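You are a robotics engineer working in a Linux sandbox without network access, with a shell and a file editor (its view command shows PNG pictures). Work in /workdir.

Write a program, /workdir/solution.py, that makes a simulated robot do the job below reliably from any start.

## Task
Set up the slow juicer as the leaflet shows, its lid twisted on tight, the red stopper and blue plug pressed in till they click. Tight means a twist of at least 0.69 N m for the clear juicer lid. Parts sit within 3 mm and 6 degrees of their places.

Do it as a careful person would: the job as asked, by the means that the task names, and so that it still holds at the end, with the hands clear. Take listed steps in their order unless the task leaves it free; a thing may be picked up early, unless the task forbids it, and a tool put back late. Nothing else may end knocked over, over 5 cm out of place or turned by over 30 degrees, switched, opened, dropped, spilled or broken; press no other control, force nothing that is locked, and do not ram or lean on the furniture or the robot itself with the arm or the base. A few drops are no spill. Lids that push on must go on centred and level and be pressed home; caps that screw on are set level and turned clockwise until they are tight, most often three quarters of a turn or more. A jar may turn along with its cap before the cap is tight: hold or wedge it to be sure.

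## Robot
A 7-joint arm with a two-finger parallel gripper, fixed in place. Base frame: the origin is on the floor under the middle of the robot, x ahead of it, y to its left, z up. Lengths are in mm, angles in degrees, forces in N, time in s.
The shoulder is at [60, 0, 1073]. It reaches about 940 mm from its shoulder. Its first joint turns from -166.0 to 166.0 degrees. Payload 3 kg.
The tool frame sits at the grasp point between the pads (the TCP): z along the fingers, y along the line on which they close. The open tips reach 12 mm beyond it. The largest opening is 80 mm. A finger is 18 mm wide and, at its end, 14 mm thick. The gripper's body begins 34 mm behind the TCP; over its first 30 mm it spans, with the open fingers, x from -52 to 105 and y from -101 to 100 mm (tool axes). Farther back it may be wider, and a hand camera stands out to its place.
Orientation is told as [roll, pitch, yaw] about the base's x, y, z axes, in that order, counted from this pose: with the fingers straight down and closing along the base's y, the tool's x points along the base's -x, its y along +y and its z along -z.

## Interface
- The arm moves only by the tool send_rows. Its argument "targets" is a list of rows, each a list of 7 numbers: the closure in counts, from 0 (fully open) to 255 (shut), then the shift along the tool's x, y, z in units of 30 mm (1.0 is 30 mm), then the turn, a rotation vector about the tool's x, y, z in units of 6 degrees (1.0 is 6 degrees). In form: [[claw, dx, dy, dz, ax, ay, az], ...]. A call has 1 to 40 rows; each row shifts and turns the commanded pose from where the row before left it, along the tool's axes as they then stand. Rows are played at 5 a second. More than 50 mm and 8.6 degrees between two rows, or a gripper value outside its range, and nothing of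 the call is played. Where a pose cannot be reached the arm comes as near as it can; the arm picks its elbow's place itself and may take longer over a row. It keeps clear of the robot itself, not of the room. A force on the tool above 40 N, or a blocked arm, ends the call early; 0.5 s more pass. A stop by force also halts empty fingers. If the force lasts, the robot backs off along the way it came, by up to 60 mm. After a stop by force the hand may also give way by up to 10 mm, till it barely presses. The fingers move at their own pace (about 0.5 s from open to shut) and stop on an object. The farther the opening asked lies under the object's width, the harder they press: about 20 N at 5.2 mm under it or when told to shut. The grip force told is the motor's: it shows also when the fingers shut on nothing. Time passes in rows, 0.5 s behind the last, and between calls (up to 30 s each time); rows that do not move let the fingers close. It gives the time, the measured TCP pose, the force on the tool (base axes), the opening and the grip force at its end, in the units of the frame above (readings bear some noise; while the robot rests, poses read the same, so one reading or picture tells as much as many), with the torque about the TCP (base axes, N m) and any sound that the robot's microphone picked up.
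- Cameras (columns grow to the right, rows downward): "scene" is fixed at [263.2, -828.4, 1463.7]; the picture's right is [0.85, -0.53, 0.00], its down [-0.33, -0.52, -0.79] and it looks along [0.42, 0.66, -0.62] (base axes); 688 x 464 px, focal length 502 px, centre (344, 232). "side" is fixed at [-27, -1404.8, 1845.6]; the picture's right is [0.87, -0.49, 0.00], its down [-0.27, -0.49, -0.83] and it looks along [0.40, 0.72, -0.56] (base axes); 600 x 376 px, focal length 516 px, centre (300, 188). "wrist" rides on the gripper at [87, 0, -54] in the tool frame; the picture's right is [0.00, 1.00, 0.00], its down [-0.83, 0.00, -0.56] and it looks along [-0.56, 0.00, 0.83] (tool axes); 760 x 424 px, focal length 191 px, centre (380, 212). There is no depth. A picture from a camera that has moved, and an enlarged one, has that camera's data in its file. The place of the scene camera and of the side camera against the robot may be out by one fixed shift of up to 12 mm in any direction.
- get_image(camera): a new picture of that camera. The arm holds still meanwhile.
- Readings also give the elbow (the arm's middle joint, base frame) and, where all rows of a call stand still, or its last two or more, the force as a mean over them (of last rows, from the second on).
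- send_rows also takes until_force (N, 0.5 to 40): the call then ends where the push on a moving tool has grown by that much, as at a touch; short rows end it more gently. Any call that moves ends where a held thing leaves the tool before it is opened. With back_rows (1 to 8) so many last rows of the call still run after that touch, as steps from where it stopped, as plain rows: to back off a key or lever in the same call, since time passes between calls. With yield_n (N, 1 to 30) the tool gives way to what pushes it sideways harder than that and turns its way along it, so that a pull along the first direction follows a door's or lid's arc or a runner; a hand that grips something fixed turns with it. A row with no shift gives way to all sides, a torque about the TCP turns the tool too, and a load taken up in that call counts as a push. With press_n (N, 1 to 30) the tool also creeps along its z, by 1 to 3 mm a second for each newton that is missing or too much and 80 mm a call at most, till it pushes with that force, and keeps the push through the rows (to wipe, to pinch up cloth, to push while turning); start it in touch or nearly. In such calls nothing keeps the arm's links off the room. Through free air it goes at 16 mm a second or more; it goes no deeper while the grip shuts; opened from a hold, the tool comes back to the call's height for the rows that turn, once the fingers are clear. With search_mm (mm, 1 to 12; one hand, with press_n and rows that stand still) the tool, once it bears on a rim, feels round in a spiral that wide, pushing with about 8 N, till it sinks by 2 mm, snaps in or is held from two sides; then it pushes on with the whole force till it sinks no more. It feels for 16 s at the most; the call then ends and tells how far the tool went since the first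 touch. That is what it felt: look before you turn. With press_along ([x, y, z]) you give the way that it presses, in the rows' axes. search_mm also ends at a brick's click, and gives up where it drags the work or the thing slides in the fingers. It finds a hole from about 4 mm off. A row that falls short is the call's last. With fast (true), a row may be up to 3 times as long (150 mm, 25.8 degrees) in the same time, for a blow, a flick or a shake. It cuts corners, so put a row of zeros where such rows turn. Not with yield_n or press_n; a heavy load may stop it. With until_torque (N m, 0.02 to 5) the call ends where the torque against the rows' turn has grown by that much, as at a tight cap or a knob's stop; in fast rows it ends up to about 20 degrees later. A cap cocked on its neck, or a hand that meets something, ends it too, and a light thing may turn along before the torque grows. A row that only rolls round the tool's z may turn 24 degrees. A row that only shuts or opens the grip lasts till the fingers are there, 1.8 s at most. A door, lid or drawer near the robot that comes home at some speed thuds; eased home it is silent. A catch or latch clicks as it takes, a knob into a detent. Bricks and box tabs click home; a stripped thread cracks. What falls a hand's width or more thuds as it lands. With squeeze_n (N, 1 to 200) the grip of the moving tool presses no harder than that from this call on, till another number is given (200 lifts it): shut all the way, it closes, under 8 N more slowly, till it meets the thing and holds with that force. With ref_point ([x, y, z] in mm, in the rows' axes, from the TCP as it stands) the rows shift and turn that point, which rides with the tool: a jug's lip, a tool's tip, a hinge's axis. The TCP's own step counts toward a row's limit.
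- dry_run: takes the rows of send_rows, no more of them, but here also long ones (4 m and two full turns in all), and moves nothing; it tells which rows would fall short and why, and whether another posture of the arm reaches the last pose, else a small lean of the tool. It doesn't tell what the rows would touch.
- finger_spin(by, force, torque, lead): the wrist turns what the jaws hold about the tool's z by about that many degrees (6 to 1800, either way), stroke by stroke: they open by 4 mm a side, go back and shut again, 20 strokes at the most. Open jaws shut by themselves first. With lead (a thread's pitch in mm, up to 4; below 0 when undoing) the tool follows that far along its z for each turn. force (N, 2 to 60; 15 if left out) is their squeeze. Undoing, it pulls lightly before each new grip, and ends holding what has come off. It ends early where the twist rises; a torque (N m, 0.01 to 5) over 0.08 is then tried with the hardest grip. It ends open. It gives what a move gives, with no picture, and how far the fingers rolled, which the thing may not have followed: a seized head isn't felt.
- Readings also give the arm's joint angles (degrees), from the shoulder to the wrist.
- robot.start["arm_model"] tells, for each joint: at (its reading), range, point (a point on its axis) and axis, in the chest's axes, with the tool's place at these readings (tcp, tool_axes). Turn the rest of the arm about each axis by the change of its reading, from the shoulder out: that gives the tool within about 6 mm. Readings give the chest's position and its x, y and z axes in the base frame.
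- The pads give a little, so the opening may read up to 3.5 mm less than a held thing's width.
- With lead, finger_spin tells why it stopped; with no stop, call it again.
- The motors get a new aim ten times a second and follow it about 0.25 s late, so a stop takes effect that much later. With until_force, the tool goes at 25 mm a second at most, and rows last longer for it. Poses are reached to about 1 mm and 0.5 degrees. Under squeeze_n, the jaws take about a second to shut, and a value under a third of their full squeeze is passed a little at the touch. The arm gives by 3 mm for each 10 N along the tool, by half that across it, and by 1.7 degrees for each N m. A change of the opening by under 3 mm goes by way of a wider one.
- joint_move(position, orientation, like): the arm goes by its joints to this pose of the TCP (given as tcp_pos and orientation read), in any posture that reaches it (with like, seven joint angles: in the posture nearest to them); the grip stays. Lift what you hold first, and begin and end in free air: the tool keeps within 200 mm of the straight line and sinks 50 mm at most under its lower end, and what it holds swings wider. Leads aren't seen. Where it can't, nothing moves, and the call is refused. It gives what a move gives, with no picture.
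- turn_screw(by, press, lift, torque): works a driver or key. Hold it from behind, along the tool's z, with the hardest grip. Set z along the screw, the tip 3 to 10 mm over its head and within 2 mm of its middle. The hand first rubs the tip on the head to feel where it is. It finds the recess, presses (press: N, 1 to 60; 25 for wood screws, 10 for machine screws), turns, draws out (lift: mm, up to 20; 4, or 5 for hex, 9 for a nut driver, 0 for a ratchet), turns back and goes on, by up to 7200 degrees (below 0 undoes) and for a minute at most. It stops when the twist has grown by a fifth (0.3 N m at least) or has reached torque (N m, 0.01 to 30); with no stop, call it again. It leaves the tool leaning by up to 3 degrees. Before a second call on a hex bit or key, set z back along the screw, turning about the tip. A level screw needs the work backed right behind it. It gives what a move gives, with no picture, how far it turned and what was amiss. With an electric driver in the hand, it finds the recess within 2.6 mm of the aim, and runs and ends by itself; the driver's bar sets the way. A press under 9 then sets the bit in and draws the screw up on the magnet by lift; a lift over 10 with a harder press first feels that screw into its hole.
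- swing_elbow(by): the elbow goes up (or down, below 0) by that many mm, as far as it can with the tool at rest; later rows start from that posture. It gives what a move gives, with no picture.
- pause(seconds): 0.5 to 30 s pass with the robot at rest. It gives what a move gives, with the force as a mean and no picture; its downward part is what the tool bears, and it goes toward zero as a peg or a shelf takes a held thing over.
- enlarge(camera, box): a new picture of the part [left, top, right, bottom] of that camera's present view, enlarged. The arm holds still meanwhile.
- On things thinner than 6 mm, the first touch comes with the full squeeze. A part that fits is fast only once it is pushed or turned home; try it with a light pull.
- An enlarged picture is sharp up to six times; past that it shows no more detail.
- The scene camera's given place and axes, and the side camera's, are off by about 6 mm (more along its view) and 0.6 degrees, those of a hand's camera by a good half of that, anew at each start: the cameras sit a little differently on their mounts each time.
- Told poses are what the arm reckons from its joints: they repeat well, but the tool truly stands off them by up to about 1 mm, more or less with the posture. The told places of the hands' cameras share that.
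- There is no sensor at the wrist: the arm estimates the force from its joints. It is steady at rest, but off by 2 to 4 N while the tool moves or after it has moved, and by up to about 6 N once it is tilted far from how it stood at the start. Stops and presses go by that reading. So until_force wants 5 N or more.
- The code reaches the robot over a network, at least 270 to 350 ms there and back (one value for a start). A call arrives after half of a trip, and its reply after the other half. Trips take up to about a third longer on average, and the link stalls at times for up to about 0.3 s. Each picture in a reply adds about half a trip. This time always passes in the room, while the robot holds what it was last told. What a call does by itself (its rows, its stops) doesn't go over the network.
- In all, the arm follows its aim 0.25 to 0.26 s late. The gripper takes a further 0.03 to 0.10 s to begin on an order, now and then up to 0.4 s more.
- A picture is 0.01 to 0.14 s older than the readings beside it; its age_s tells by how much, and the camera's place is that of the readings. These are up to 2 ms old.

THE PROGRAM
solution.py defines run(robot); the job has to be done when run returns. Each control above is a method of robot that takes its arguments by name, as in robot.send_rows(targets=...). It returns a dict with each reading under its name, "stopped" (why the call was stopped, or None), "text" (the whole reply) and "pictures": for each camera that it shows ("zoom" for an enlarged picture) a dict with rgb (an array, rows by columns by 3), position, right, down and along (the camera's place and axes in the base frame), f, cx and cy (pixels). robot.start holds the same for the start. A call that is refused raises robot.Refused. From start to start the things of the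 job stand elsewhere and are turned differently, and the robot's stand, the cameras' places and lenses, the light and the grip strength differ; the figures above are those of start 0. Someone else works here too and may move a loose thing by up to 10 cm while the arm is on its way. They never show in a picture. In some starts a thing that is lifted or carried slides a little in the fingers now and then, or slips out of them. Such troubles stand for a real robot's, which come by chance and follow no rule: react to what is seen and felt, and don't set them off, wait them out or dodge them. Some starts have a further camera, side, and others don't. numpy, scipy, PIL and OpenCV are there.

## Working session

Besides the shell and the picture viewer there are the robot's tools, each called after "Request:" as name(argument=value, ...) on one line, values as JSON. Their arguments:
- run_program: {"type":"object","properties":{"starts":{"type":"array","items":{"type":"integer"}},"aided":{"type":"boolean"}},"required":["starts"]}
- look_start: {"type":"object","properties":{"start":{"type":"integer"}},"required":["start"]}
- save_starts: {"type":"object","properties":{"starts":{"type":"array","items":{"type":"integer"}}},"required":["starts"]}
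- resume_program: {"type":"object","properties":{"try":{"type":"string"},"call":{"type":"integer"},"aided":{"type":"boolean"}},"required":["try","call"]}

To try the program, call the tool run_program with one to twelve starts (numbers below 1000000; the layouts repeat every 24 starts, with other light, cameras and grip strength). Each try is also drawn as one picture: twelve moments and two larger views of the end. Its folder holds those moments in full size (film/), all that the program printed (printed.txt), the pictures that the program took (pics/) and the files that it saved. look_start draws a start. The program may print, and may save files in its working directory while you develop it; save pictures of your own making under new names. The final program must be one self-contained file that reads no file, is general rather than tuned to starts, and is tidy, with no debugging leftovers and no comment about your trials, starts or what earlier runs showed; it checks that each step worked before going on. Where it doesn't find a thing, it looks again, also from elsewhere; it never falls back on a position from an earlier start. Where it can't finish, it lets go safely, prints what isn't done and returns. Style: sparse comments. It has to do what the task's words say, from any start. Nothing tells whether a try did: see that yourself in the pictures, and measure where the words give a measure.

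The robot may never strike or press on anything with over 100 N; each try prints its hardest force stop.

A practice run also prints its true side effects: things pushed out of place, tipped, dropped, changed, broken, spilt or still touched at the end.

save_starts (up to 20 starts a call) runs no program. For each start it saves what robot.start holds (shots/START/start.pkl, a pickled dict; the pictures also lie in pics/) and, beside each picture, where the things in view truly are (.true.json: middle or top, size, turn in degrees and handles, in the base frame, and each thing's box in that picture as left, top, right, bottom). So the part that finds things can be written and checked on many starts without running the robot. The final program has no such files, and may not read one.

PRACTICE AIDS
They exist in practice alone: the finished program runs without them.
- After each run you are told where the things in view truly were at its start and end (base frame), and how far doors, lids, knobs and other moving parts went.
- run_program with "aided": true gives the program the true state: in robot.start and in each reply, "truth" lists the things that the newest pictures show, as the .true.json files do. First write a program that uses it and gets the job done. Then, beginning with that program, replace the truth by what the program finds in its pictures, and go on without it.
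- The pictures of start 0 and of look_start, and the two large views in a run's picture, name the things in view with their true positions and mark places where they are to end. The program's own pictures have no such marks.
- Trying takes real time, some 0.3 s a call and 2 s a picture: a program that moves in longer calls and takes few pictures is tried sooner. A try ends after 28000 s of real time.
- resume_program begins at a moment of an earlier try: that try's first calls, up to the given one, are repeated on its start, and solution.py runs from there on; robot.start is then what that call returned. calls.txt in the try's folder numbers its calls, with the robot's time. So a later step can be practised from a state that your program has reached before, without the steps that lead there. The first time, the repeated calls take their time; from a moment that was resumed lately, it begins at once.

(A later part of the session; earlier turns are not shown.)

View /workdir/runs/002_start0/pics/001_zoom.png

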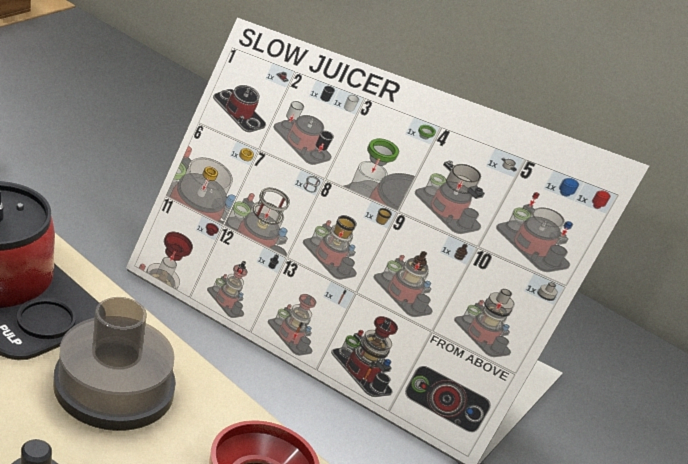

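View /workdir/runs/002_start0/pics/002_zoom.png

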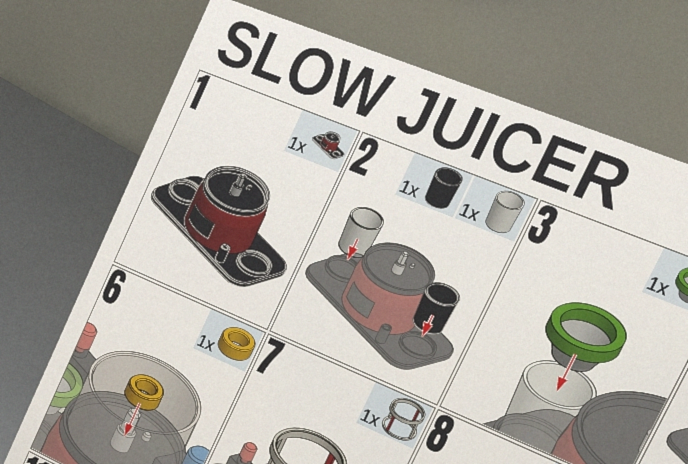

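View /workdir/runs/002_start0/pics/003_zoom.png

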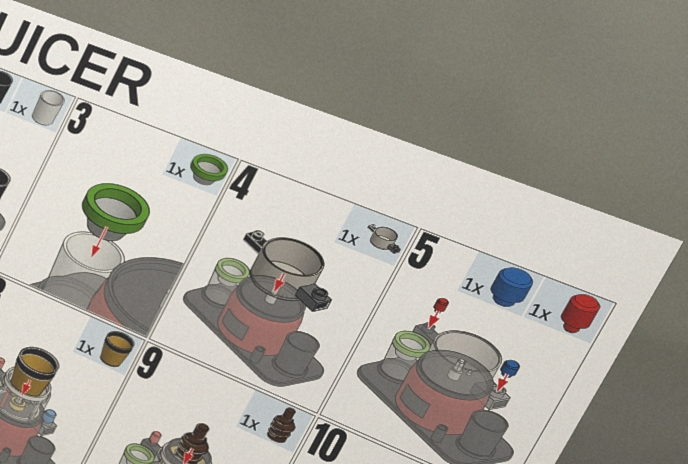

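View /workdir/runs/002_start0/pics/004_zoom.png

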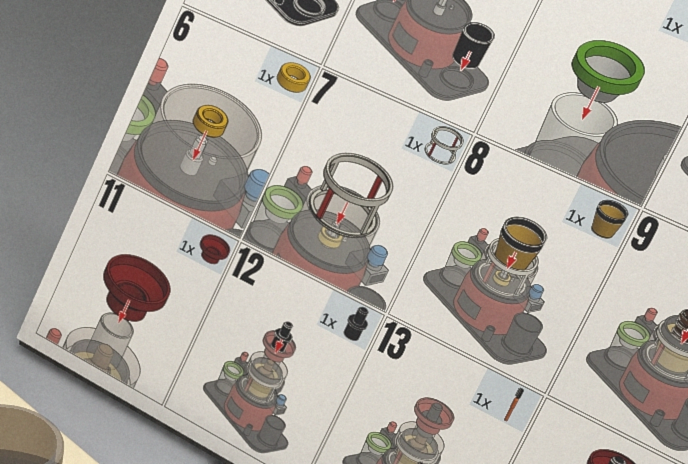

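View /workdir/runs/002_start0/pics/005_zoom.png

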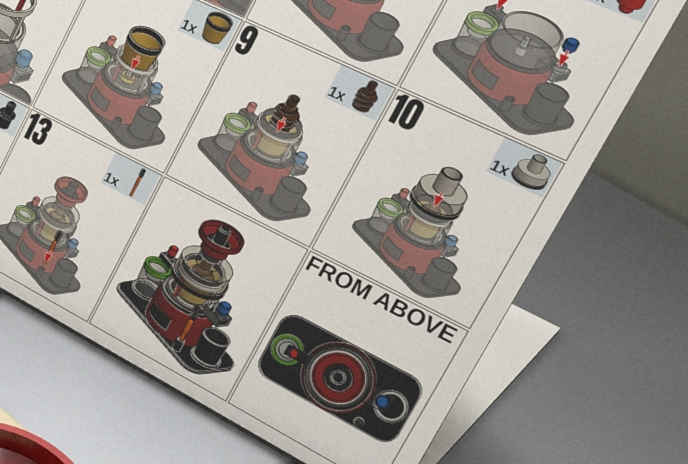

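View /workdir/runs/002_start0/pics/006_zoom.png

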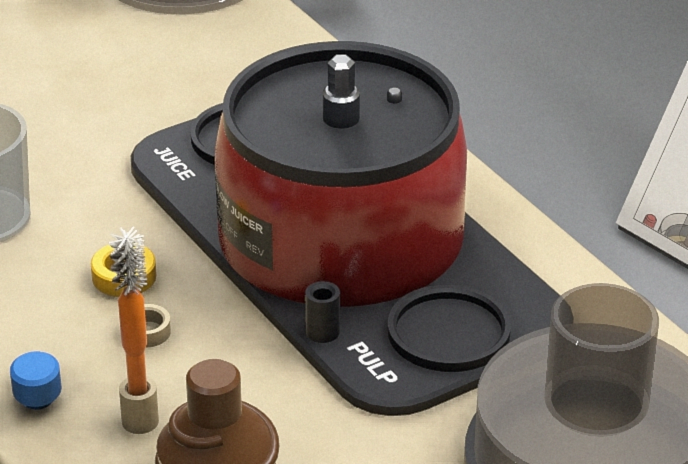

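View /workdir/runs/002_start0/pics/007_zoom.png

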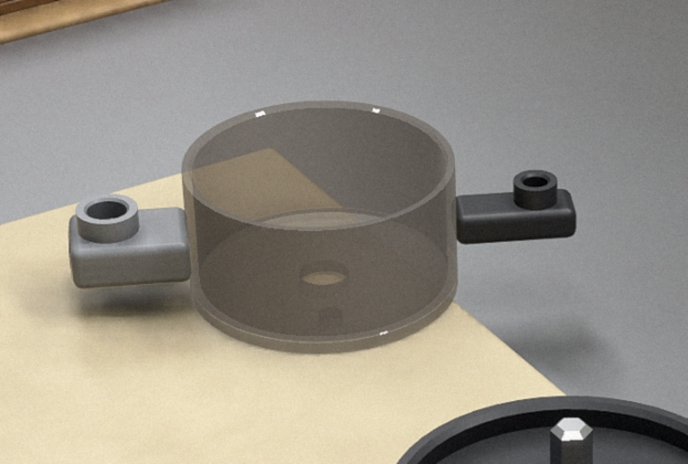

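View /workdir/runs/002_start0/pics/008_zoom.png

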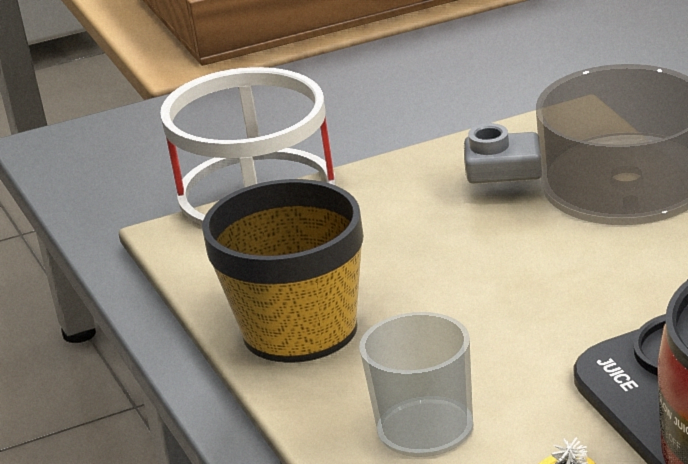

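View /workdir/runs/002_start0/pics/009_zoom.png

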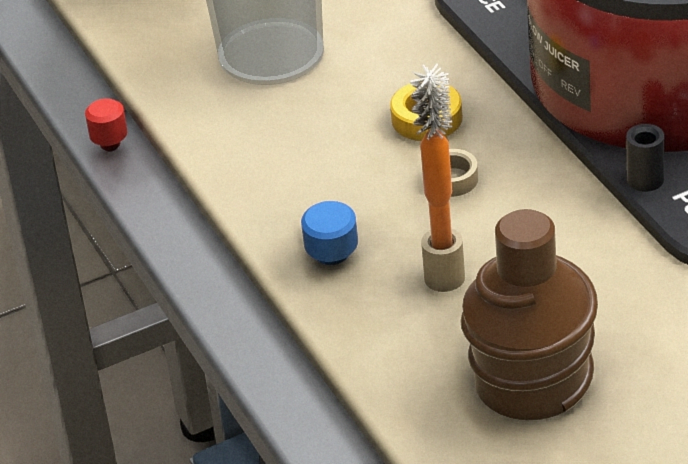

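View /workdir/runs/002_start0/pics/010_zoom.png

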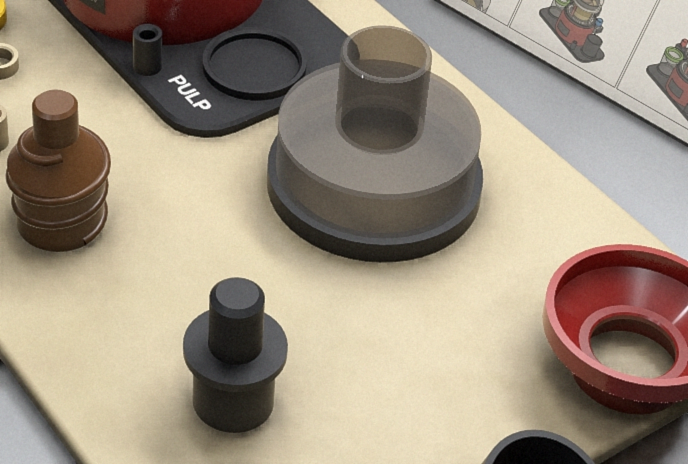

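View /workdir/runs/002_start0/pics/011_zoom.png

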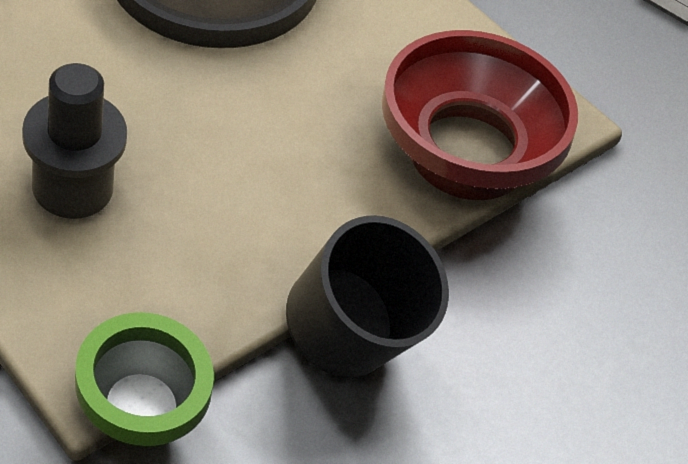

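View /workdir/runs/002_start0/film.png

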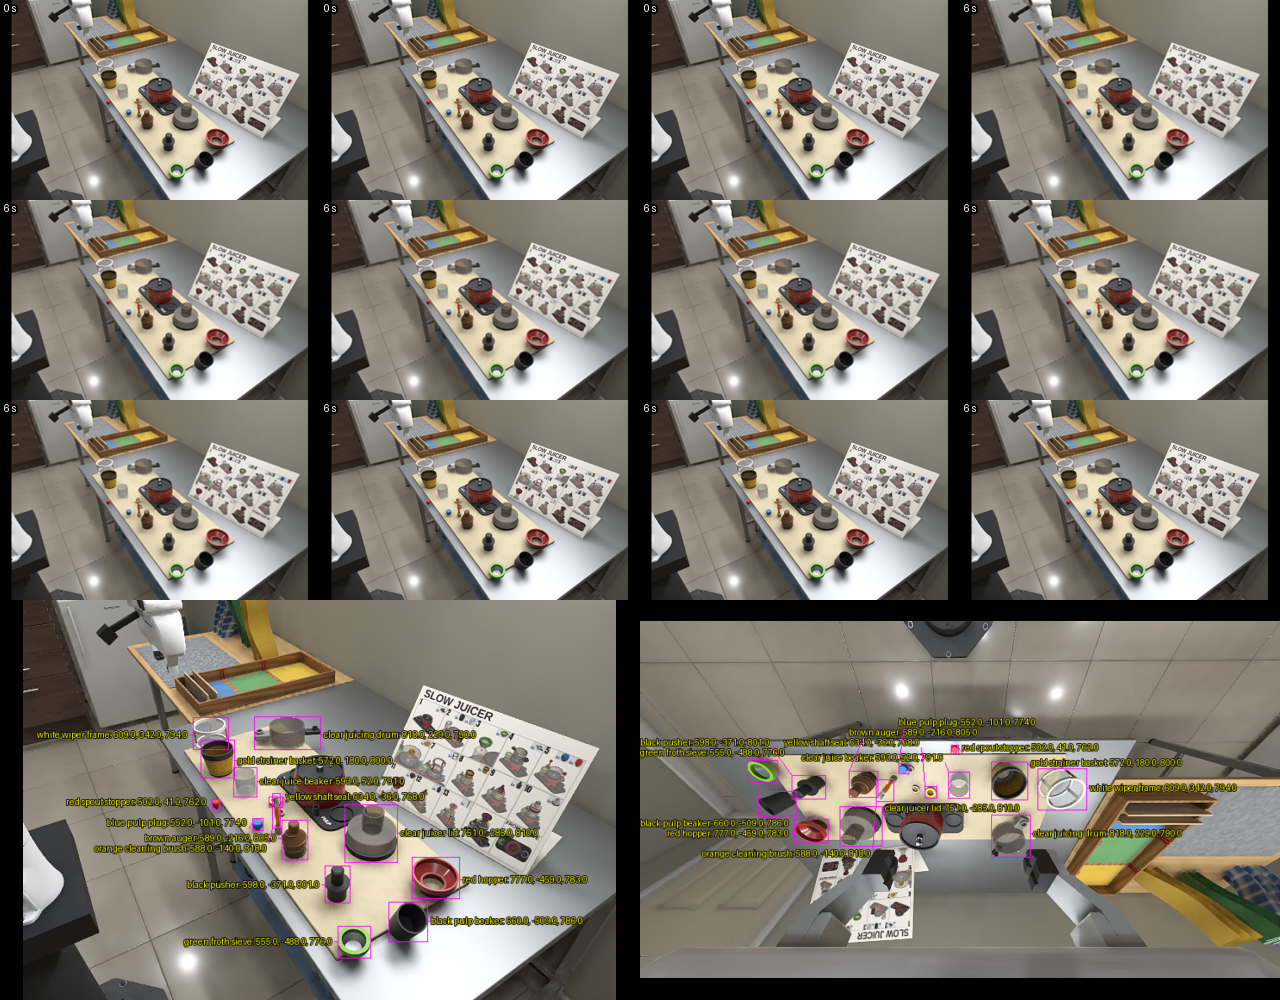

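```bash
cd /workdir; cat > survey.py <<'E'
import pickle, json, glob, numpy as np, cv2, os
for s in range(20):
    d=pickle.load(open(f'shots/{s}/start.pkl','rb'))
    th={}
    for f in glob.glob(f'shots/{s}/pics/*.true.json'):
        for t in json.load(open(f))['things']: th[t['name']]=t
    sc=d['pictures']['scene']
    print('==',s,d['tcp_pos'],d['orientation'],d['chest position'],list(d['pictures']),np.round(sc['position']),round(sc['f']),sc['rgb'].shape, round(d['pictures']['wrist']['f']))
    print('   ',' | '.join(f"{n.split()[-2][:4]}{n.split()[-1][:5]} {int(t['centre'][0])},{int(t['centre'][1])},{int(t['foot_top_z'][0])} y{int(t['yaw'])}"+(f" T{t['tilt']}" if t['tilt'] else '') for n,t in sorted(th.items())))
for k in range(0,20,4):
    ims=[cv2.resize(pickle.load(open(f'shots/{s}/start.pkl','rb'))['pictures']['scene']['rgb'][:,:,::-1],(688,464)) for s in range(k,k+4)]
    cv2.imwrite(f'pics/m{k}.png',np.vstack([np.hstack(ims[:2]),np.hstack(ims[2:])]))
E
python3 survey.py
```

```text
== 0 [457.6, 56.1, 1142.5] [0.0, 0.0, 0.0] [0.2, 0.1, 1072.9] ['scene', 'wrist', 'side'] [ 263. -828. 1464.] 502 (464, 688, 3) 191
    pulpbeake 660,-509,744 y139 T21 | blacpushe 598,-371,762 y12 | pulpplug 552,-101,761 y124 T4 | browauger 589,-216,762 y-163 | juicbeake 593,52,762 y-90 | juiclid 751,-285,762 y-4 | juicdrum 818,229,762 y156 | strabaske 572,180,762 y136 | frotsieve 555,-488,762 y4 | cleabrush 588,-140,762 y-90 | redhoppe 777,-459,762 y-60 | spoustopp 502,41,750 y159 | wipeframe 609,342,762 y-111 | shafseal 634,-36,762 y158
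== 1 [-74.0, 427.3, 1135.4] [0.0, -0.2, 0.1] [0.3, 0.0, 1073.0] ['scene', 'wrist', 'side'] [ 679. -218. 1473.] 490 (464, 688, 3) 191
    pulpbeake 523,165,750 y-134 | blacpushe 395,205,762 y-152 | pulpplug 311,673,762 y-47 | browauger 257,284,762 y153 | juicbeake 134,365,745 y-120 T26 | juiclid 443,445,762 y-45 | juicdrum 91,863,762 y-64 | strabaske -4,644,762 y-45 | frotsieve 373,302,762 y166 | cleabrush 197,423,762 y-45 | redhoppe 555,299,762 y172 | spoustopp 383,595,762 y120 | wipeframe -144,752,762 y39 | shafseal 112,474,762 y102
== 2 [490.3, 212.3, 1084.6] [0.0, 0.0, 0.1] [0.1, -0.2, 1073.2] ['scene', 'wrist', 'side'] [ 580. -505. 1528.] 487 (464, 688, 3) 191
    prepboard 536,296,750 y-45 | pulpbeake 786,-119,750 y-30 | blacpushe 895,0,750 y48 | pulpplug 666,445,750 y149 | browauger 614,-12,762 y-139 | juicbeake 419,279,762 y-19 | juiclid 756,179,762 y-145 | juicdrum 472,644,744 y159 T8 | strabaske 334,421,762 y-24 | frotsieve 691,-76,762 y-7 | motobase 578,338,762 y-45 | cleabrush 515,175,762 y-45 | redhoppe 847,91,762 y-45 | spoustopp 753,32,762 y-149 | wipeframe 223,572,762 y-75 | shafseal 174,404,747 y71 T32
== 3 [493.7, 220.0, 1156.9] [0.0, 0.0, 0.0] [0.0, 0.0, 1073.0] ['scene', 'wrist', 'side'] [-328.  334. 1504.] 609 (464, 688, 3) 191
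    pulpbeake 677,146,762 y120 | blacpushe 500,308,762 y33 | pulpplug 421,390,762 y-161 | browauger 603,313,762 y-45 | juicbeake 418,491,762 y-45 | juiclid 796,375,762 y-45 | juicdrum 469,751,762 y31 | strabaske 317,524,762 y-126 | frotsieve 703,283,762 y-170 | cleabrush 550,352,762 y-45 | redhoppe 915,229,762 y124 | spoustopp 595,397,762 y-40 | wipeframe 215,747,746 y176 T10 | shafseal 361,428,746 y97 T30
== 4 [324.6, 455.0, 1110.2] [0.0, 0.0, 0.1] [-0.0, -0.0, 1072.8] ['scene', 'wrist', 'side'] [-506.  853. 1660.] 637 (464, 688, 3) 191
    prepboard 501,331,750 y-45 | pulpbeake 779,-69,750 y-151 | blacpushe 704,55,762 y-166 | pulpplug 472,125,762 y90 | browauger 543,191,762 y30 | juicbeake 211,356,746 y54 T24 | juiclid 725,233,762 y-45 | juicdrum 316,689,762 y-98 | strabaske 296,452,762 y48 | frotsieve 535,70,762 y100 | motobase 543,373,762 y-45 | cleabrush 479,211,762 y-45 | redhoppe 851,96,762 y105 | spoustopp 293,349,762 y76 | wipeframe 131,538,762 y114 | shafseal 396,354,762 y-21
== 5 [401.2, 374.0, 1124.9] [0.0, 0.0, 0.0] [0.2, 0.1, 1073.0] ['scene', 'wrist', 'side'] [ 998. -581. 1768.] 637 (464, 688, 3) 191
    prepboard 571,402,750 y-45 | pulpbeake 867,54,750 y83 | blacpushe 767,115,762 y-94 | pulpplug 718,240,762 y-112 | browauger 629,105,762 y171 | juicbeake 418,421,762 y-45 | juiclid 796,304,762 y-45 | juicdrum 511,736,740 y15 T9 | strabaske 327,472,762 y-54 | frotsieve 667,179,762 y-45 | motobase 614,444,762 y-45 | cleabrush 550,281,762 y-45 | redhoppe 895,211,762 y-114 | spoustopp 436,536,762 y-158 | wipeframe 211,602,762 y-63 | shafseal 594,257,762 y30
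== 6 [165.3, 448.7, 1143.8] [0.1, 0.0, -0.1] [-0.1, -0.1, 1073.0] ['scene', 'wrist', 'side'] [ 773. -478. 1489.] 510 (464, 688, 3) 191
    pulpbeake 694,-30,762 y48 | blacpushe 800,8,762 y118 | pulpplug 619,232,762 y-155 | browauger 583,161,762 y153 | juicbeake 286,610,762 y106 | juiclid 740,177,762 y-47 | juicdrum 450,674,762 y41 | strabaske 350,432,762 y-45 | frotsieve 917,22,750 y132 | cleabrush 550,211,762 y-45 | redhoppe 882,126,762 y-45 | spoustopp 402,277,762 y35 | wipeframe 204,491,762 y-134 | shafseal 648,98,762 y-111
== 7 [456.0, 310.7, 1119.7] [0.0, 0.0, 0.0] [-0.1, 0.2, 1073.0] ['scene', 'wrist', 'side'] [ 764. -337. 1738.] 504 (464, 688, 3) 191
    prepboard 571,260,750 y-45 | pulpbeake 901,-72,750 y-4 | blacpushe 928,82,762 y49 | pulpplug 681,388,762 y-17 | browauger 721,-57,762 y22 | juicbeake 619,479,746 y-33 T22 | juiclid 796,163,762 y-45 | juicdrum 388,583,762 y-149 | strabaske 310,350,762 y159 | frotsieve 571,22,762 y45 | motobase 614,303,762 y-45 | cleabrush 550,140,762 y-45 | redhoppe 813,-8,762 y138 | spoustopp 706,124,762 y162 | wipeframe 186,486,745 y95 T13 | shafseal 430,181,762 y-103
== 8 [410.1, 258.2, 1072.0] [0.0, 0.0, 0.0] [-0.1, -0.1, 1072.9] ['scene', 'wrist', 'side'] [ 535. -513. 1494.] 578 (464, 688, 3) 191
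    prepboard 571,331,750 y-45 | pulpbeake 590,50,743 y-92 T26 | blacpushe 557,140,762 y-124 | pulpplug 527,322,762 y41 | browauger 475,192,762 y90 | juicbeake 369,310,762 y-172 | juiclid 794,199,762 y50 | juicdrum 486,618,762 y19 | strabaske 350,432,762 y-45 | frotsieve 699,5,762 y66 | motobase 614,373,762 y-45 | cleabrush 550,211,762 y-45 | redhoppe 891,17,743 y-61 T13 | spoustopp 531,248,762 y50 | wipeframe 233,479,762 y125 | shafseal 436,392,762 y8
== 9 [429.9, 283.6, 1161.7] [0.0, 0.0, -0.1] [0.0, 0.0, 1072.9] ['scene', 'wrist', 'side'] [-208.  508. 1509.] 470 (464, 688, 3) 191
    prepboard 571,260,750 y-45 | pulpbeake 805,-29,762 y-88 | blacpushe 957,-8,750 y34 | pulpplug 589,-23,750 y-65 | browauger 387,206,762 y156 | juicbeake 332,449,762 y-63 | juiclid 796,163,762 y-45 | juicdrum 492,578,762 y-69 | strabaske 317,317,762 y-131 | frotsieve 857,-124,750 y-155 | motobase 614,303,762 y-45 | cleabrush 550,140,762 y-45 | redhoppe 882,55,762 y-45 | spoustopp 415,383,762 y129 | wipeframe 192,474,762 y158 | shafseal 502,96,762 y-14
== 10 [454.5, 322.9, 1070.7] [0.0, 0.0, 0.0] [0.0, -0.2, 1072.9] ['scene', 'wrist', 'side'] [ 705. -369. 1634.] 526 (464, 688, 3) 191
    prepboard 501,331,750 y-45 | pulpbeake 584,25,762 y-19 | blacpushe 653,124,762 y-16 | pulpplug 300,516,762 y108 | browauger 720,-25,762 y43 | juicbeake 559,554,747 y-32 T15 | juiclid 725,233,762 y-45 | juicdrum 407,641,762 y-136 | strabaske 252,404,762 y-16 | frotsieve 457,137,762 y-115 | motobase 543,373,762 y-45 | cleabrush 479,211,762 y-45 | redhoppe 846,25,750 y-132 | spoustopp 346,481,762 y75 | wipeframe 350,285,762 y111 | shafseal 510,64,747 y-103 T26
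== 11 [400.8, 89.0, 1064.2] [0.0, 0.0, 0.0] [0.0, -0.1, 1073.0] ['scene', 'wrist', 'side'] [ 151. -565. 1642.] 486 (464, 688, 3) 191
    prepboard 638,-70,750 y-90 | pulpbeake 557,-530,750 y-93 | blacpushe 771,-487,762 y-167 | pulpplug 478,-223,762 y-71 | browauger 595,-342,762 y124 | juicbeake 495,41,762 y142 | juiclid 728,-298,762 y-90 | juicdrum 816,254,738 y42 T12 | strabaske 604,168,762 y-81 | frotsieve 500,-292,762 y-74 | motobase 698,-70,762 y-90 | cleabrush 538,-140,762 y-90 | redhoppe 675,-483,762 y85 | spoustopp 606,-94,762 y173 | wipeframe 597,318,762 y32 | shafseal 461,-63,747 y-102 T37
== 12 [478.7, 78.6, 1097.4] [0.0, 0.0, 0.0] [0.0, 0.1, 1073.1] ['scene', 'wrist', 'side'] [ 990. -339. 1472.] 493 (464, 688, 3) 191
    pulpbeake 648,213,762 y-33 | blacpushe 758,-13,750 y-65 | pulpplug 486,416,762 y112 | browauger 496,260,762 y-152 | juicbeake 337,460,762 y-32 | juiclid 761,339,762 y-45 | juicdrum 438,792,739 y174 T12 | strabaske 305,572,762 y-128 | frotsieve 582,159,762 y58 | cleabrush 515,317,762 y-45 | redhoppe 911,161,750 y-168 | spoustopp 754,222,762 y-25 | wipeframe 222,703,762 y-60 | shafseal 366,356,746 y-174 T35
== 13 [375.9, 114.4, 1091.3] [0.0, -0.1, 0.0] [0.1, -0.1, 1073.1] ['scene', 'wrist', 'side'] [-665.  921. 1992.] 637 (464, 688, 3) 191
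    pulpbeake 537,200,762 y125 | blacpushe 803,-25,762 y-162 | pulpplug 311,465,762 y-150 | browauger 639,207,762 y-45 | juicbeake 456,303,762 y-104 | juiclid 863,195,762 y-70 | juicdrum 530,704,740 y98 T11 | strabaske 410,453,762 y-144 | frotsieve 720,93,762 y-97 | cleabrush 585,246,762 y-45 | redhoppe 937,37,750 y20 | spoustopp 522,348,762 y-132 | wipeframe 263,615,762 y51 | shafseal 376,363,762 y-136
== 14 [153.3, 358.6, 1118.0] [0.0, 0.0, 0.0] [-0.1, -0.0, 1073.0] ['scene', 'wrist', 'side'] [ 696. -761. 1783.] 637 (464, 688, 3) 191
    pulpbeake 669,91,762 y-88 | blacpushe 759,-151,750 y67 | pulpplug 401,322,762 y-103 | browauger 704,-69,762 y38 | juicbeake 366,506,762 y4 | juiclid 761,198,762 y-45 | juicdrum 517,597,742 y-139 T9 | strabaske 315,397,762 y-45 | frotsieve 593,2,762 y138 | cleabrush 515,175,762 y-45 | redhoppe 859,0,742 y121 T18 | spoustopp 453,139,762 y68 | wipeframe 210,544,762 y82 | shafseal 487,107,762 y-43
== 15 [396.4, 107.5, 1115.7] [0.0, 0.0, 0.0] [-0.2, 0.1, 1072.9] ['scene', 'wrist', 'side'] [ 850. -229. 1702.] 429 (464, 688, 3) 191
    pulpbeake 534,103,748 y-47 T23 | blacpushe 820,-38,740 y-131 T82 | pulpplug 577,559,762 y-78 | browauger 494,184,762 y116 | juicbeake 378,362,762 y-16 | juiclid 761,269,762 y-45 | juicdrum 420,668,762 y166 | strabaske 315,467,762 y-45 | frotsieve 409,264,762 y-61 | cleabrush 515,246,762 y-45 | redhoppe 851,56,743 y125 T15 | spoustopp 725,182,762 y135 | wipeframe 179,620,748 y37 T13 | shafseal 472,342,762 y177
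== 16 [312.7, 464.6, 1075.8] [0.0, 0.0, -0.1] [-0.1, 0.0, 1073.1] ['scene', 'wrist', 'side'] [ 591. -316. 1498.] 517 (464, 688, 3) 191
    prepboard 359,472,750 y-45 | pulpbeake 532,200,762 y-45 | blacpushe 593,114,762 y6 | pulpplug 304,660,762 y-81 | browauger 286,435,762 y-80 | juicbeake 471,625,746 y-150 T23 | juiclid 584,375,762 y-45 | juicdrum 287,818,749 y138 T9 | strabaske 171,499,762 y-132 | frotsieve 441,250,762 y120 | motobase 402,515,762 y-45 | cleabrush 338,352,762 y-45 | redhoppe 645,238,762 y-33 | spoustopp 256,321,750 y-162 | wipeframe 141,738,762 y-123 | shafseal 71,543,762 y95
== 17 [321.7, 446.5, 1165.3] [0.0, 0.0, 0.0] [-0.0, -0.0, 1073.1] ['scene', 'wrist', 'side'] [ 460. -548. 1504.] 567 (464, 688, 3) 191
    pulpbeake 709,94,762 y-45 | blacpushe 759,-39,750 y-45 | pulpplug 366,552,762 y-29 | browauger 568,207,762 y-45 | juicbeake 370,371,762 y172 | juiclid 761,269,762 y-45 | juicdrum 373,707,762 y145 | strabaske 271,442,762 y30 | frotsieve 606,117,762 y-118 | cleabrush 515,246,762 y-45 | redhoppe 914,122,740 y76 T16 | spoustopp 548,284,762 y-127 | wipeframe 207,582,762 y-159 | shafseal 528,630,747 y12 T28
== 18 [129.8, 518.3, 1124.2] [0.1, 0.0, 0.0] [-0.0, 0.1, 1073.0] ['scene', 'wrist', 'side'] [ 703. -224. 1746.] 395 (464, 688, 3) 191
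    pulpbeake 752,194,762 y-46 | blacpushe 796,-47,740 y41 T82 | pulpplug 643,606,750 y-52 T90 | browauger 590,165,762 y88 | juicbeake 361,374,762 y12 | juiclid 796,304,762 y-45 | juicdrum 440,708,762 y-23 | strabaske 395,525,762 y-116 | frotsieve 661,83,762 y5 | cleabrush 550,281,762 y-45 | redhoppe 913,136,735 y-97 T24 | spoustopp 434,317,762 y-19 | wipeframe 219,542,762 y53 | shafseal 481,257,762 y-110
== 19 [37.1, 436.8, 1151.0] [-0.1, 0.0, 0.0] [0.0, -0.1, 1072.9] ['scene', 'wrist', 'side'] [ 601.  -42. 1769.] 412 (464, 688, 3) 191
    pulpbeake 602,110,750 y-161 | blacpushe 483,213,762 y-1 | pulpplug 267,286,762 y-99 | browauger 382,148,762 y-117 | juicbeake 75,478,762 y-22 | juiclid 513,375,762 y-45 | juicdrum 12,795,762 y-32 | strabaske 110,622,762 y-133 | frotsieve 402,286,762 y-30 | cleabrush 267,352,762 y-45 | redhoppe 658,255,762 y-98 | spoustopp 383,617,762 y135 | wipeframe -116,677,747 y38 T10 | shafseal 208,300,747 y-62 T32
```

View /workdir/pics/m0.png

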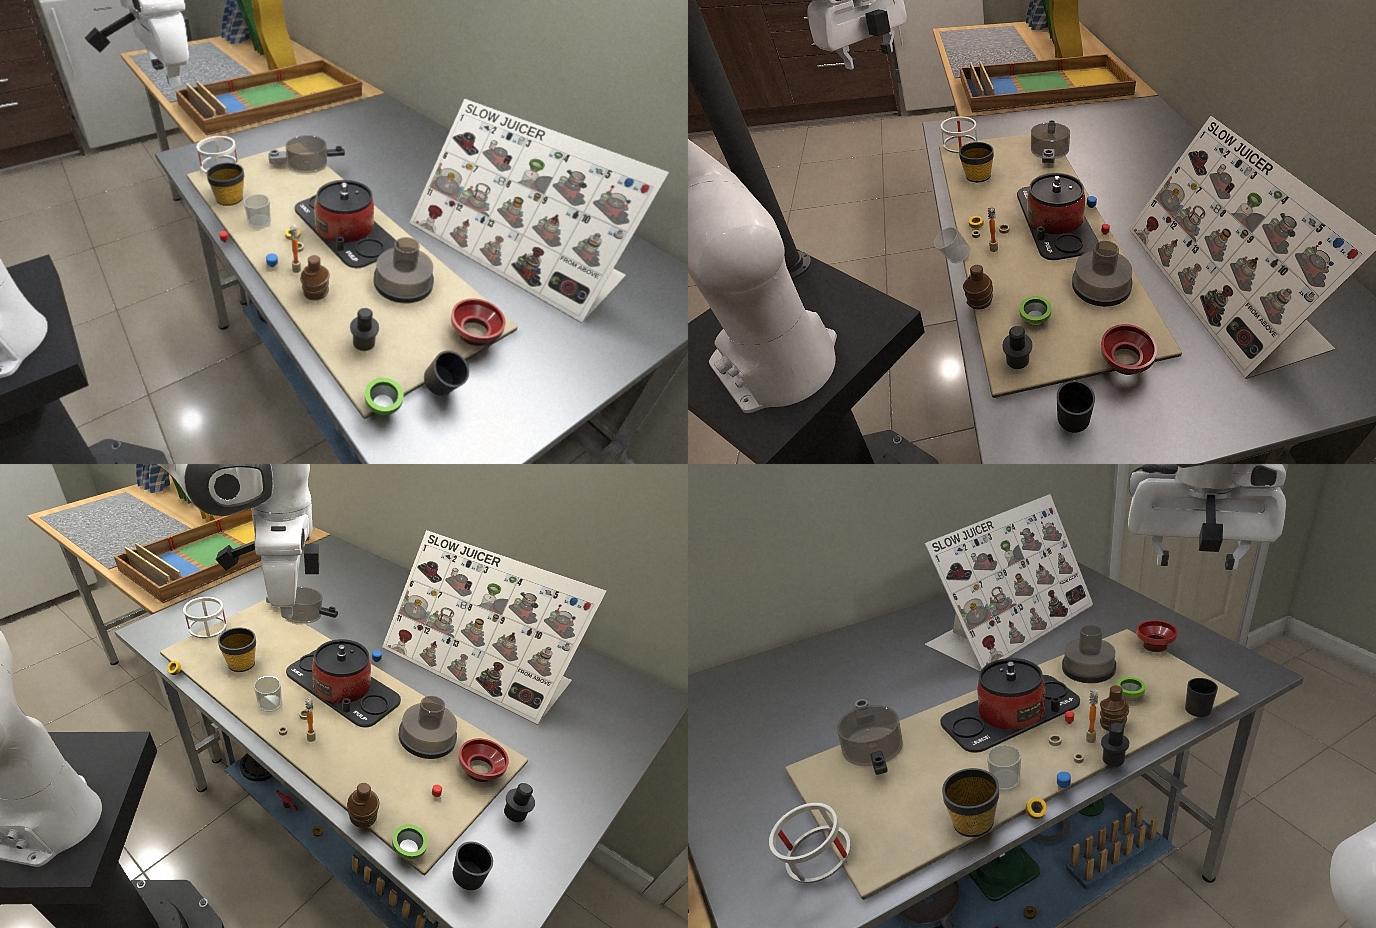

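View /workdir/pics/m16.png

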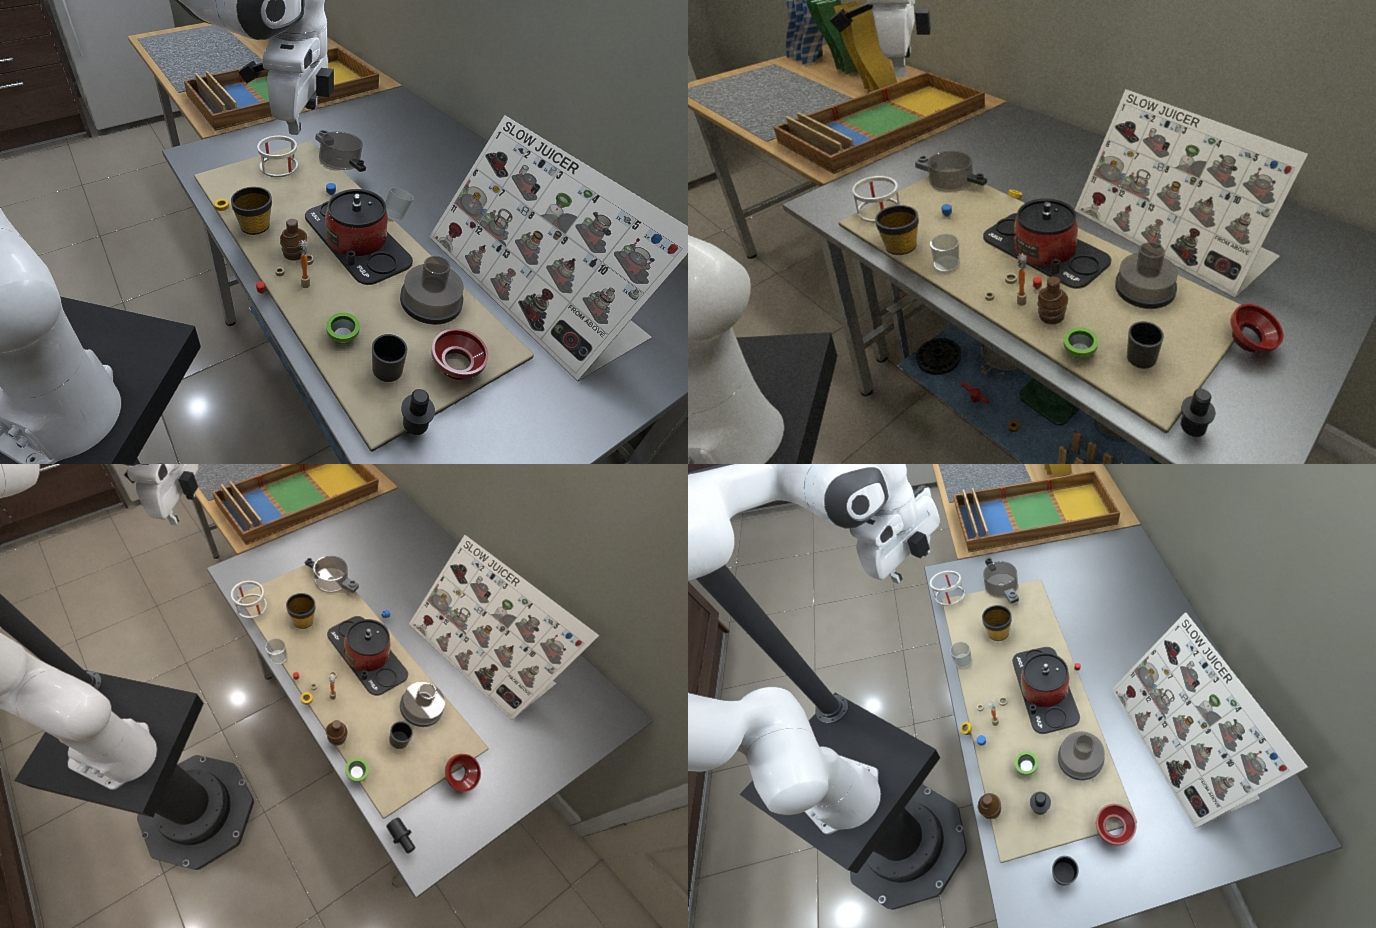

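```bash
cd /workdir; python3 - <<'E'
import json
for t in json.load(open('shots/2/pics/000_scene.true.json'))['things']: print(t)
for s in (15,18):
  for t in json.load(open(f'shots/{s}/pics/000_scene.true.json'))['things']: 
    if t['tilt']>5: print(t)
E
python3 -c "
import importlib
for m in ['torch','sklearn','skimage','numba','matplotlib','mujoco','jax','tensorflow','onnxruntime']:
    try: importlib.import_module(m); print(m,'yes')
    except Exception as e: print(m,'no')
"; which gcc g++ cc clang; python3 --version; lscpu | head -30
```

```text
{'name': 'clear juice beaker', 'centre': [419.0, 279.0, 791.0], 'size': [58.0, 58.0, 58.0], 'yaw': -19.0, 'tilt': 0, 'foot_top_z': [762.0, 820.0], 'box': [254, 212, 282, 248]}
{'name': 'black pulp beaker', 'centre': [786.0, -119.0, 779.0], 'size': [58.0, 58.0, 58.0], 'yaw': -30.0, 'tilt': 0, 'foot_top_z': [750.0, 808.0], 'box': [452, 377, 493, 426]}
{'name': 'green froth sieve', 'centre': [691.0, -76.0, 776.0], 'size': [59.0, 59.0, 28.0], 'yaw': -7.0, 'tilt': 0, 'foot_top_z': [762.0, 790.0], 'box': [392, 360, 428, 395]}
{'name': 'clear juicing drum', 'centre': [472.0, 644.0, 786.0], 'size': [206.0, 110.0, 56.0], 'yaw': 159.0, 'tilt': 8, 'foot_top_z': [744.0, 827.0], 'box': [266, 123, 338, 160]}
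{'name': 'yellow shaft seal', 'centre': [174.0, 404.0, 763.0], 'size': [34.0, 34.0, 12.0], 'yaw': 71.0, 'tilt': 32, 'foot_top_z': [747.0, 780.0], 'box': [167, 197, 181, 211]}
{'name': 'white wiper frame', 'centre': [223.0, 572.0, 794.0], 'size': [100.0, 100.0, 64.0], 'yaw': -75.0, 'tilt': 0, 'foot_top_z': [762.0, 826.0], 'box': [183, 133, 227, 174]}
{'name': 'gold strainer basket', 'centre': [334.0, 421.0, 800.0], 'size': [87.0, 87.0, 76.0], 'yaw': -24.0, 'tilt': 0, 'foot_top_z': [762.0, 838.0], 'box': [218, 163, 256, 208]}
{'name': 'brown auger', 'centre': [614.0, -12.0, 805.0], 'size': [54.0, 54.0, 86.0], 'yaw': -139.0, 'tilt': 0, 'foot_top_z': [762.0, 848.0], 'box': [347, 319, 380, 364]}
{'name': 'red hopper', 'centre': [847.0, 91.0, 783.0], 'size': [92.0, 92.0, 42.0], 'yaw': -45.0, 'tilt': 0, 'foot_top_z': [762.0, 804.0], 'box': [458, 274, 509, 318]}
{'name': 'black pusher', 'centre': [895.0, 0.0, 789.0], 'size': [50.0, 50.0, 78.0], 'yaw': 48.0, 'tilt': 0, 'foot_top_z': [750.0, 828.0], 'box': [504, 319, 535, 358]}
{'name': 'orange cleaning brush', 'centre': [515.0, 175.0, 818.0], 'size': [14.0, 14.0, 113.0], 'yaw': -45.0, 'tilt': 0, 'foot_top_z': [762.0, 875.0], 'box': [305, 232, 313, 270]}
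{'name': 'clear juicer lid', 'centre': [756.0, 179.0, 810.0], 'size': [119.0, 119.0, 96.0], 'yaw': -145.0, 'tilt': 0, 'foot_top_z': [762.0, 858.0], 'box': [398, 232, 457, 295]}
{'name': 'red spout stopper', 'centre': [753.0, 32.0, 774.0], 'size': [18.0, 18.0, 24.0], 'yaw': -149.0, 'tilt': 0, 'foot_top_z': [762.0, 786.0], 'box': [432, 321, 442, 333]}
{'name': 'blue pulp plug', 'centre': [666.0, 445.0, 762.0], 'size': [24.0, 24.0, 24.0], 'yaw': 149.0, 'tilt': 0, 'foot_top_z': [750.0, 774.0], 'box': [372, 186, 382, 198]}
{'name': 'juicer motor base', 'centre': [578.0, 338.0, 820.0], 'size': [275.0, 135.0, 116.0], 'yaw': -45.0, 'tilt': 0, 'foot_top_z': [762.0, 878.0], 'box': [286, 175, 401, 264]}
{'name': 'beige prep board', 'centre': [536.0, 296.0, 767.0], 'size': [840.0, 340.0, 34.0], 'yaw': -45.0, 'tilt': 0, 'foot_top_z': [750.0, 784.0], 'box': [160, 136, 528, 412]}
{'name': 'black pulp beaker', 'centre': [534.0, 103.0, 786.0], 'size': [58.0, 58.0, 58.0], 'yaw': -47.0, 'tilt': 23, 'foot_top_z': [748.0, 825.0], 'box': [264, 280, 297, 310]}
{'name': 'white wiper frame', 'centre': [179.0, 620.0, 792.0], 'size': [100.0, 100.0, 64.0], 'yaw': 37.0, 'tilt': 13, 'foot_top_z': [748.0, 836.0], 'box': [241, 96, 278, 131]}
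{'name': 'red hopper', 'centre': [851.0, 56.0, 778.0], 'size': [92.0, 92.0, 42.0], 'yaw': 125.0, 'tilt': 15, 'foot_top_z': [743.0, 812.0], 'box': [382, 348, 427, 395]}
{'name': 'black pusher', 'centre': [820.0, -38.0, 775.0], 'size': [50.0, 50.0, 78.0], 'yaw': -131.0, 'tilt': 82, 'foot_top_z': [740.0, 809.0], 'box': [356, 386, 387, 429]}
{'name': 'red hopper', 'centre': [913.0, 136.0, 781.0], 'size': [92.0, 92.0, 42.0], 'yaw': -97.0, 'tilt': 24, 'foot_top_z': [735.0, 826.0], 'box': [445, 290, 481, 328]}
{'name': 'black pusher', 'centre': [796.0, -47.0, 774.0], 'size': [50.0, 50.0, 78.0], 'yaw': 41.0, 'tilt': 82, 'foot_top_z': [740.0, 809.0], 'box': [386, 353, 416, 390]}
{'name': 'blue pulp plug', 'centre': [643.0, 606.0, 762.0], 'size': [24.0, 24.0, 24.0], 'yaw': -52.0, 'tilt': 90, 'foot_top_z': [750.0, 774.0], 'box': [381, 146, 391, 154]}
torch no
sklearn no
skimage no
numba no
matplotlib no
mujoco yes
jax no
tensorflow no
onnxruntime no
Python 3.13.15which: no gcc in (/usr/local/sbin:/usr/local/bin:/usr/sbin:/usr/bin:/sbin:/bin)
which: no g++ in (/usr/local/sbin:/usr/local/bin:/usr/sbin:/usr/bin:/sbin:/bin)
which: no cc in (/usr/local/sbin:/usr/local/bin:/usr/sbin:/usr/bin:/sbin:/bin)
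which: no clang in (/usr/local/sbin:/usr/local/bin:/usr/sbin:/usr/bin:/sbin:/bin)
bash: lscpu: command not found
```

```bash
cd /workdir; cat > t1.py <<'E'
import pickle, numpy as np, cv2
from scipy.spatial.transform import Rotation as Ro
np.set_printoptions(precision=3,suppress=True,linewidth=160)
ims=[]
for s in range(20):
    d=pickle.load(open(f'shots/{s}/start.pkl','rb'))
    w=d['pictures']['wrist']
    R=Ro.from_euler('xyz',d['orientation'],degrees=True).as_matrix()@np.diag([-1,1,-1.])
    print(s,R.T@(np.array(w['position'])-d['tcp_pos']),R.T@w['right'],R.T@w['along'],w['f'],w['cx'],w['cy'],d['joint angles'],d['grip_width'])
    ims.append(w['rgb'][250:340,240:520,::-1])
print(w.keys(), d.keys())
cv2.imwrite('pics/a.png',np.vstack([np.hstack(ims[i:i+4]) for i in range(0,20,4)]))
E
python3 t1.py
```

```text
0 [ 86.7  -1.8 -53.4] [0.001 1.    0.   ] [-0.562  0.     0.827] 190.9 380.0 212.0 [6.2, -28.2, 1.6, 136.3, 0.8, 71.9, 7.3] 79.9
1 [ 86.317  -1.649 -53.502] [-0.  1. -0.] [-0.562  0.     0.827] 190.9 380.0 212.0 [74.2, -22.9, 29.3, 129.7, 11.4, 70.9, 97.6] 80.1
2 [ 85.997   1.75  -53.8  ] [-0.002  1.    -0.001] [-0.562 -0.     0.827] 190.9 380.0 212.0 [26.1, -12.1, 0.1, 130.2, 0.0, 62.0, 26.2] 79.9
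3 [ 87.2  -1.4 -53.6] [0.    1.    0.001] [-0.562 -0.001  0.827] 190.9 380.0 212.0 [25.9, -13.3, 0.9, 120.7, 0.2, 72.7, 26.7] 79.9
4 [ 88.101  -0.346 -53.4  ] [ 0.001  1.    -0.001] [-0.563  0.001  0.827] 190.9 380.0 212.0 [59.7, -5.2, 0.1, 118.8, 0.0, 66.4, 59.7] 80.0
5 [ 88.   -1.1 -53.7] [-0.001  1.    -0.001] [-0.56   0.001  0.828] 190.9 380.0 212.0 [47.5, -9.2, 0.2, 121.0, 0.0, 68.2, 47.6] 80.0
6 [ 87.899  -0.46  -53.701] [ 0.002  1.    -0.   ] [-0.562  0.001  0.827] 190.9 380.0 212.0 [76.4, -17.7, 0.4, 126.9, 0.2, 70.7, 76.7] 80.0
7 [ 87.9   1.2 -53.7] [ 0.001  1.    -0.001] [-0.561  0.001  0.828] 190.9 380.0 212.0 [37.7, -9.5, 0.4, 122.1, 0.1, 67.4, 38.0] 80.2
8 [ 87.4  -1.5 -53.6] [-0.001  1.     0.001] [-0.562 -0.001  0.827] 190.9 380.0 212.0 [34.3, -19.4, 1.9, 139.2, 0.7, 60.2, 35.8] 80.2
9 [ 87.002   1.148 -53.5  ] [-0.001  1.    -0.002] [-0.562  0.001  0.827] 190.9 380.0 212.0 [35.9, -17.0, 1.4, 123.6, 0.5, 73.4, 37.2] 80.2
10 [ 87.6   1.3 -53.6] [ 0.002  1.    -0.002] [-0.562  0.002  0.827] 190.9 380.0 212.0 [39.3, -6.3, 0.0, 126.0, 0.0, 60.3, 39.3] 80.0
11 [ 87.3   2.  -53.6] [0.002 1.    0.001] [-0.562  0.     0.827] 190.9 380.0 212.0 [14.2, -35.0, 0.4, 153.0, 0.3, 61.9, 14.4] 80.0
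12 [ 85.4   0.3 -53.5] [0.001 1.    0.001] [-0.562 -0.001  0.827] 190.9 380.0 212.0 [9.6, -22.3, 1.0, 138.0, 0.4, 64.3, 10.3] 80.1
13 [ 86.107  -1.4   -53.55 ] [0.001 1.    0.001] [-0.562 -0.     0.827] 190.9 380.0 212.0 [27.4, -40.0, -6.6, 152.2, -4.6, 67.7, 24.1] 80.1
14 [ 87.7  -0.9 -53.3] [-0.001  1.    -0.001] [-0.562  0.     0.827] 190.9 380.0 212.0 [74.5, -33.6, 0.8, 144.1, 0.5, 69.5, 75.0] 80.0
15 [ 87.3   1.2 -53.4] [ 0.     1.    -0.001] [-0.563  0.001  0.826] 190.9 380.0 212.0 [15.8, -37.0, 1.6, 146.8, 1.0, 70.2, 16.8] 80.0
16 [ 87.2     0.048 -52.4  ] [-0.  1. -0.] [-0.562 -0.     0.827] 190.9 380.0 212.0 [60.6, -3.3, 0.8, 121.8, 0.1, 61.5, 61.5] 80.0
17 [ 88.5   0.4 -53.5] [-0.003  1.     0.   ] [-0.562 -0.002  0.827] 190.9 380.0 212.0 [59.3, -8.0, 0.3, 113.8, 0.0, 74.2, 59.6] 80.0
18 [ 88.2    -0.006 -53.6  ] [-0.001  1.     0.002] [-0.563 -0.003  0.827] 190.9 380.0 212.0 [77.9, -6.3, 4.3, 118.0, 0.5, 68.3, 81.9] 79.9
19 [ 86.4     1.406 -53.703] [0.001 1.    0.001] [-0.562  0.     0.827] 190.9 380.0 212.0 [61.8, -24.8, 26.9, 129.4, 11.4, 73.4, 83.1] 80.0
dict_keys(['position', 'right', 'down', 'along', 'f', 'cx', 'cy', 'age_s', 'rgb']) dict_keys(['stopped', 'text', 't', 'tcp_pos', 'orientation', 'ft_force', 'torque', 'grip_width', 'gripper_force', 'joint angles', 'elbow', 'chest position', 'chest axes', 'pictures', 'arm_model'])
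```

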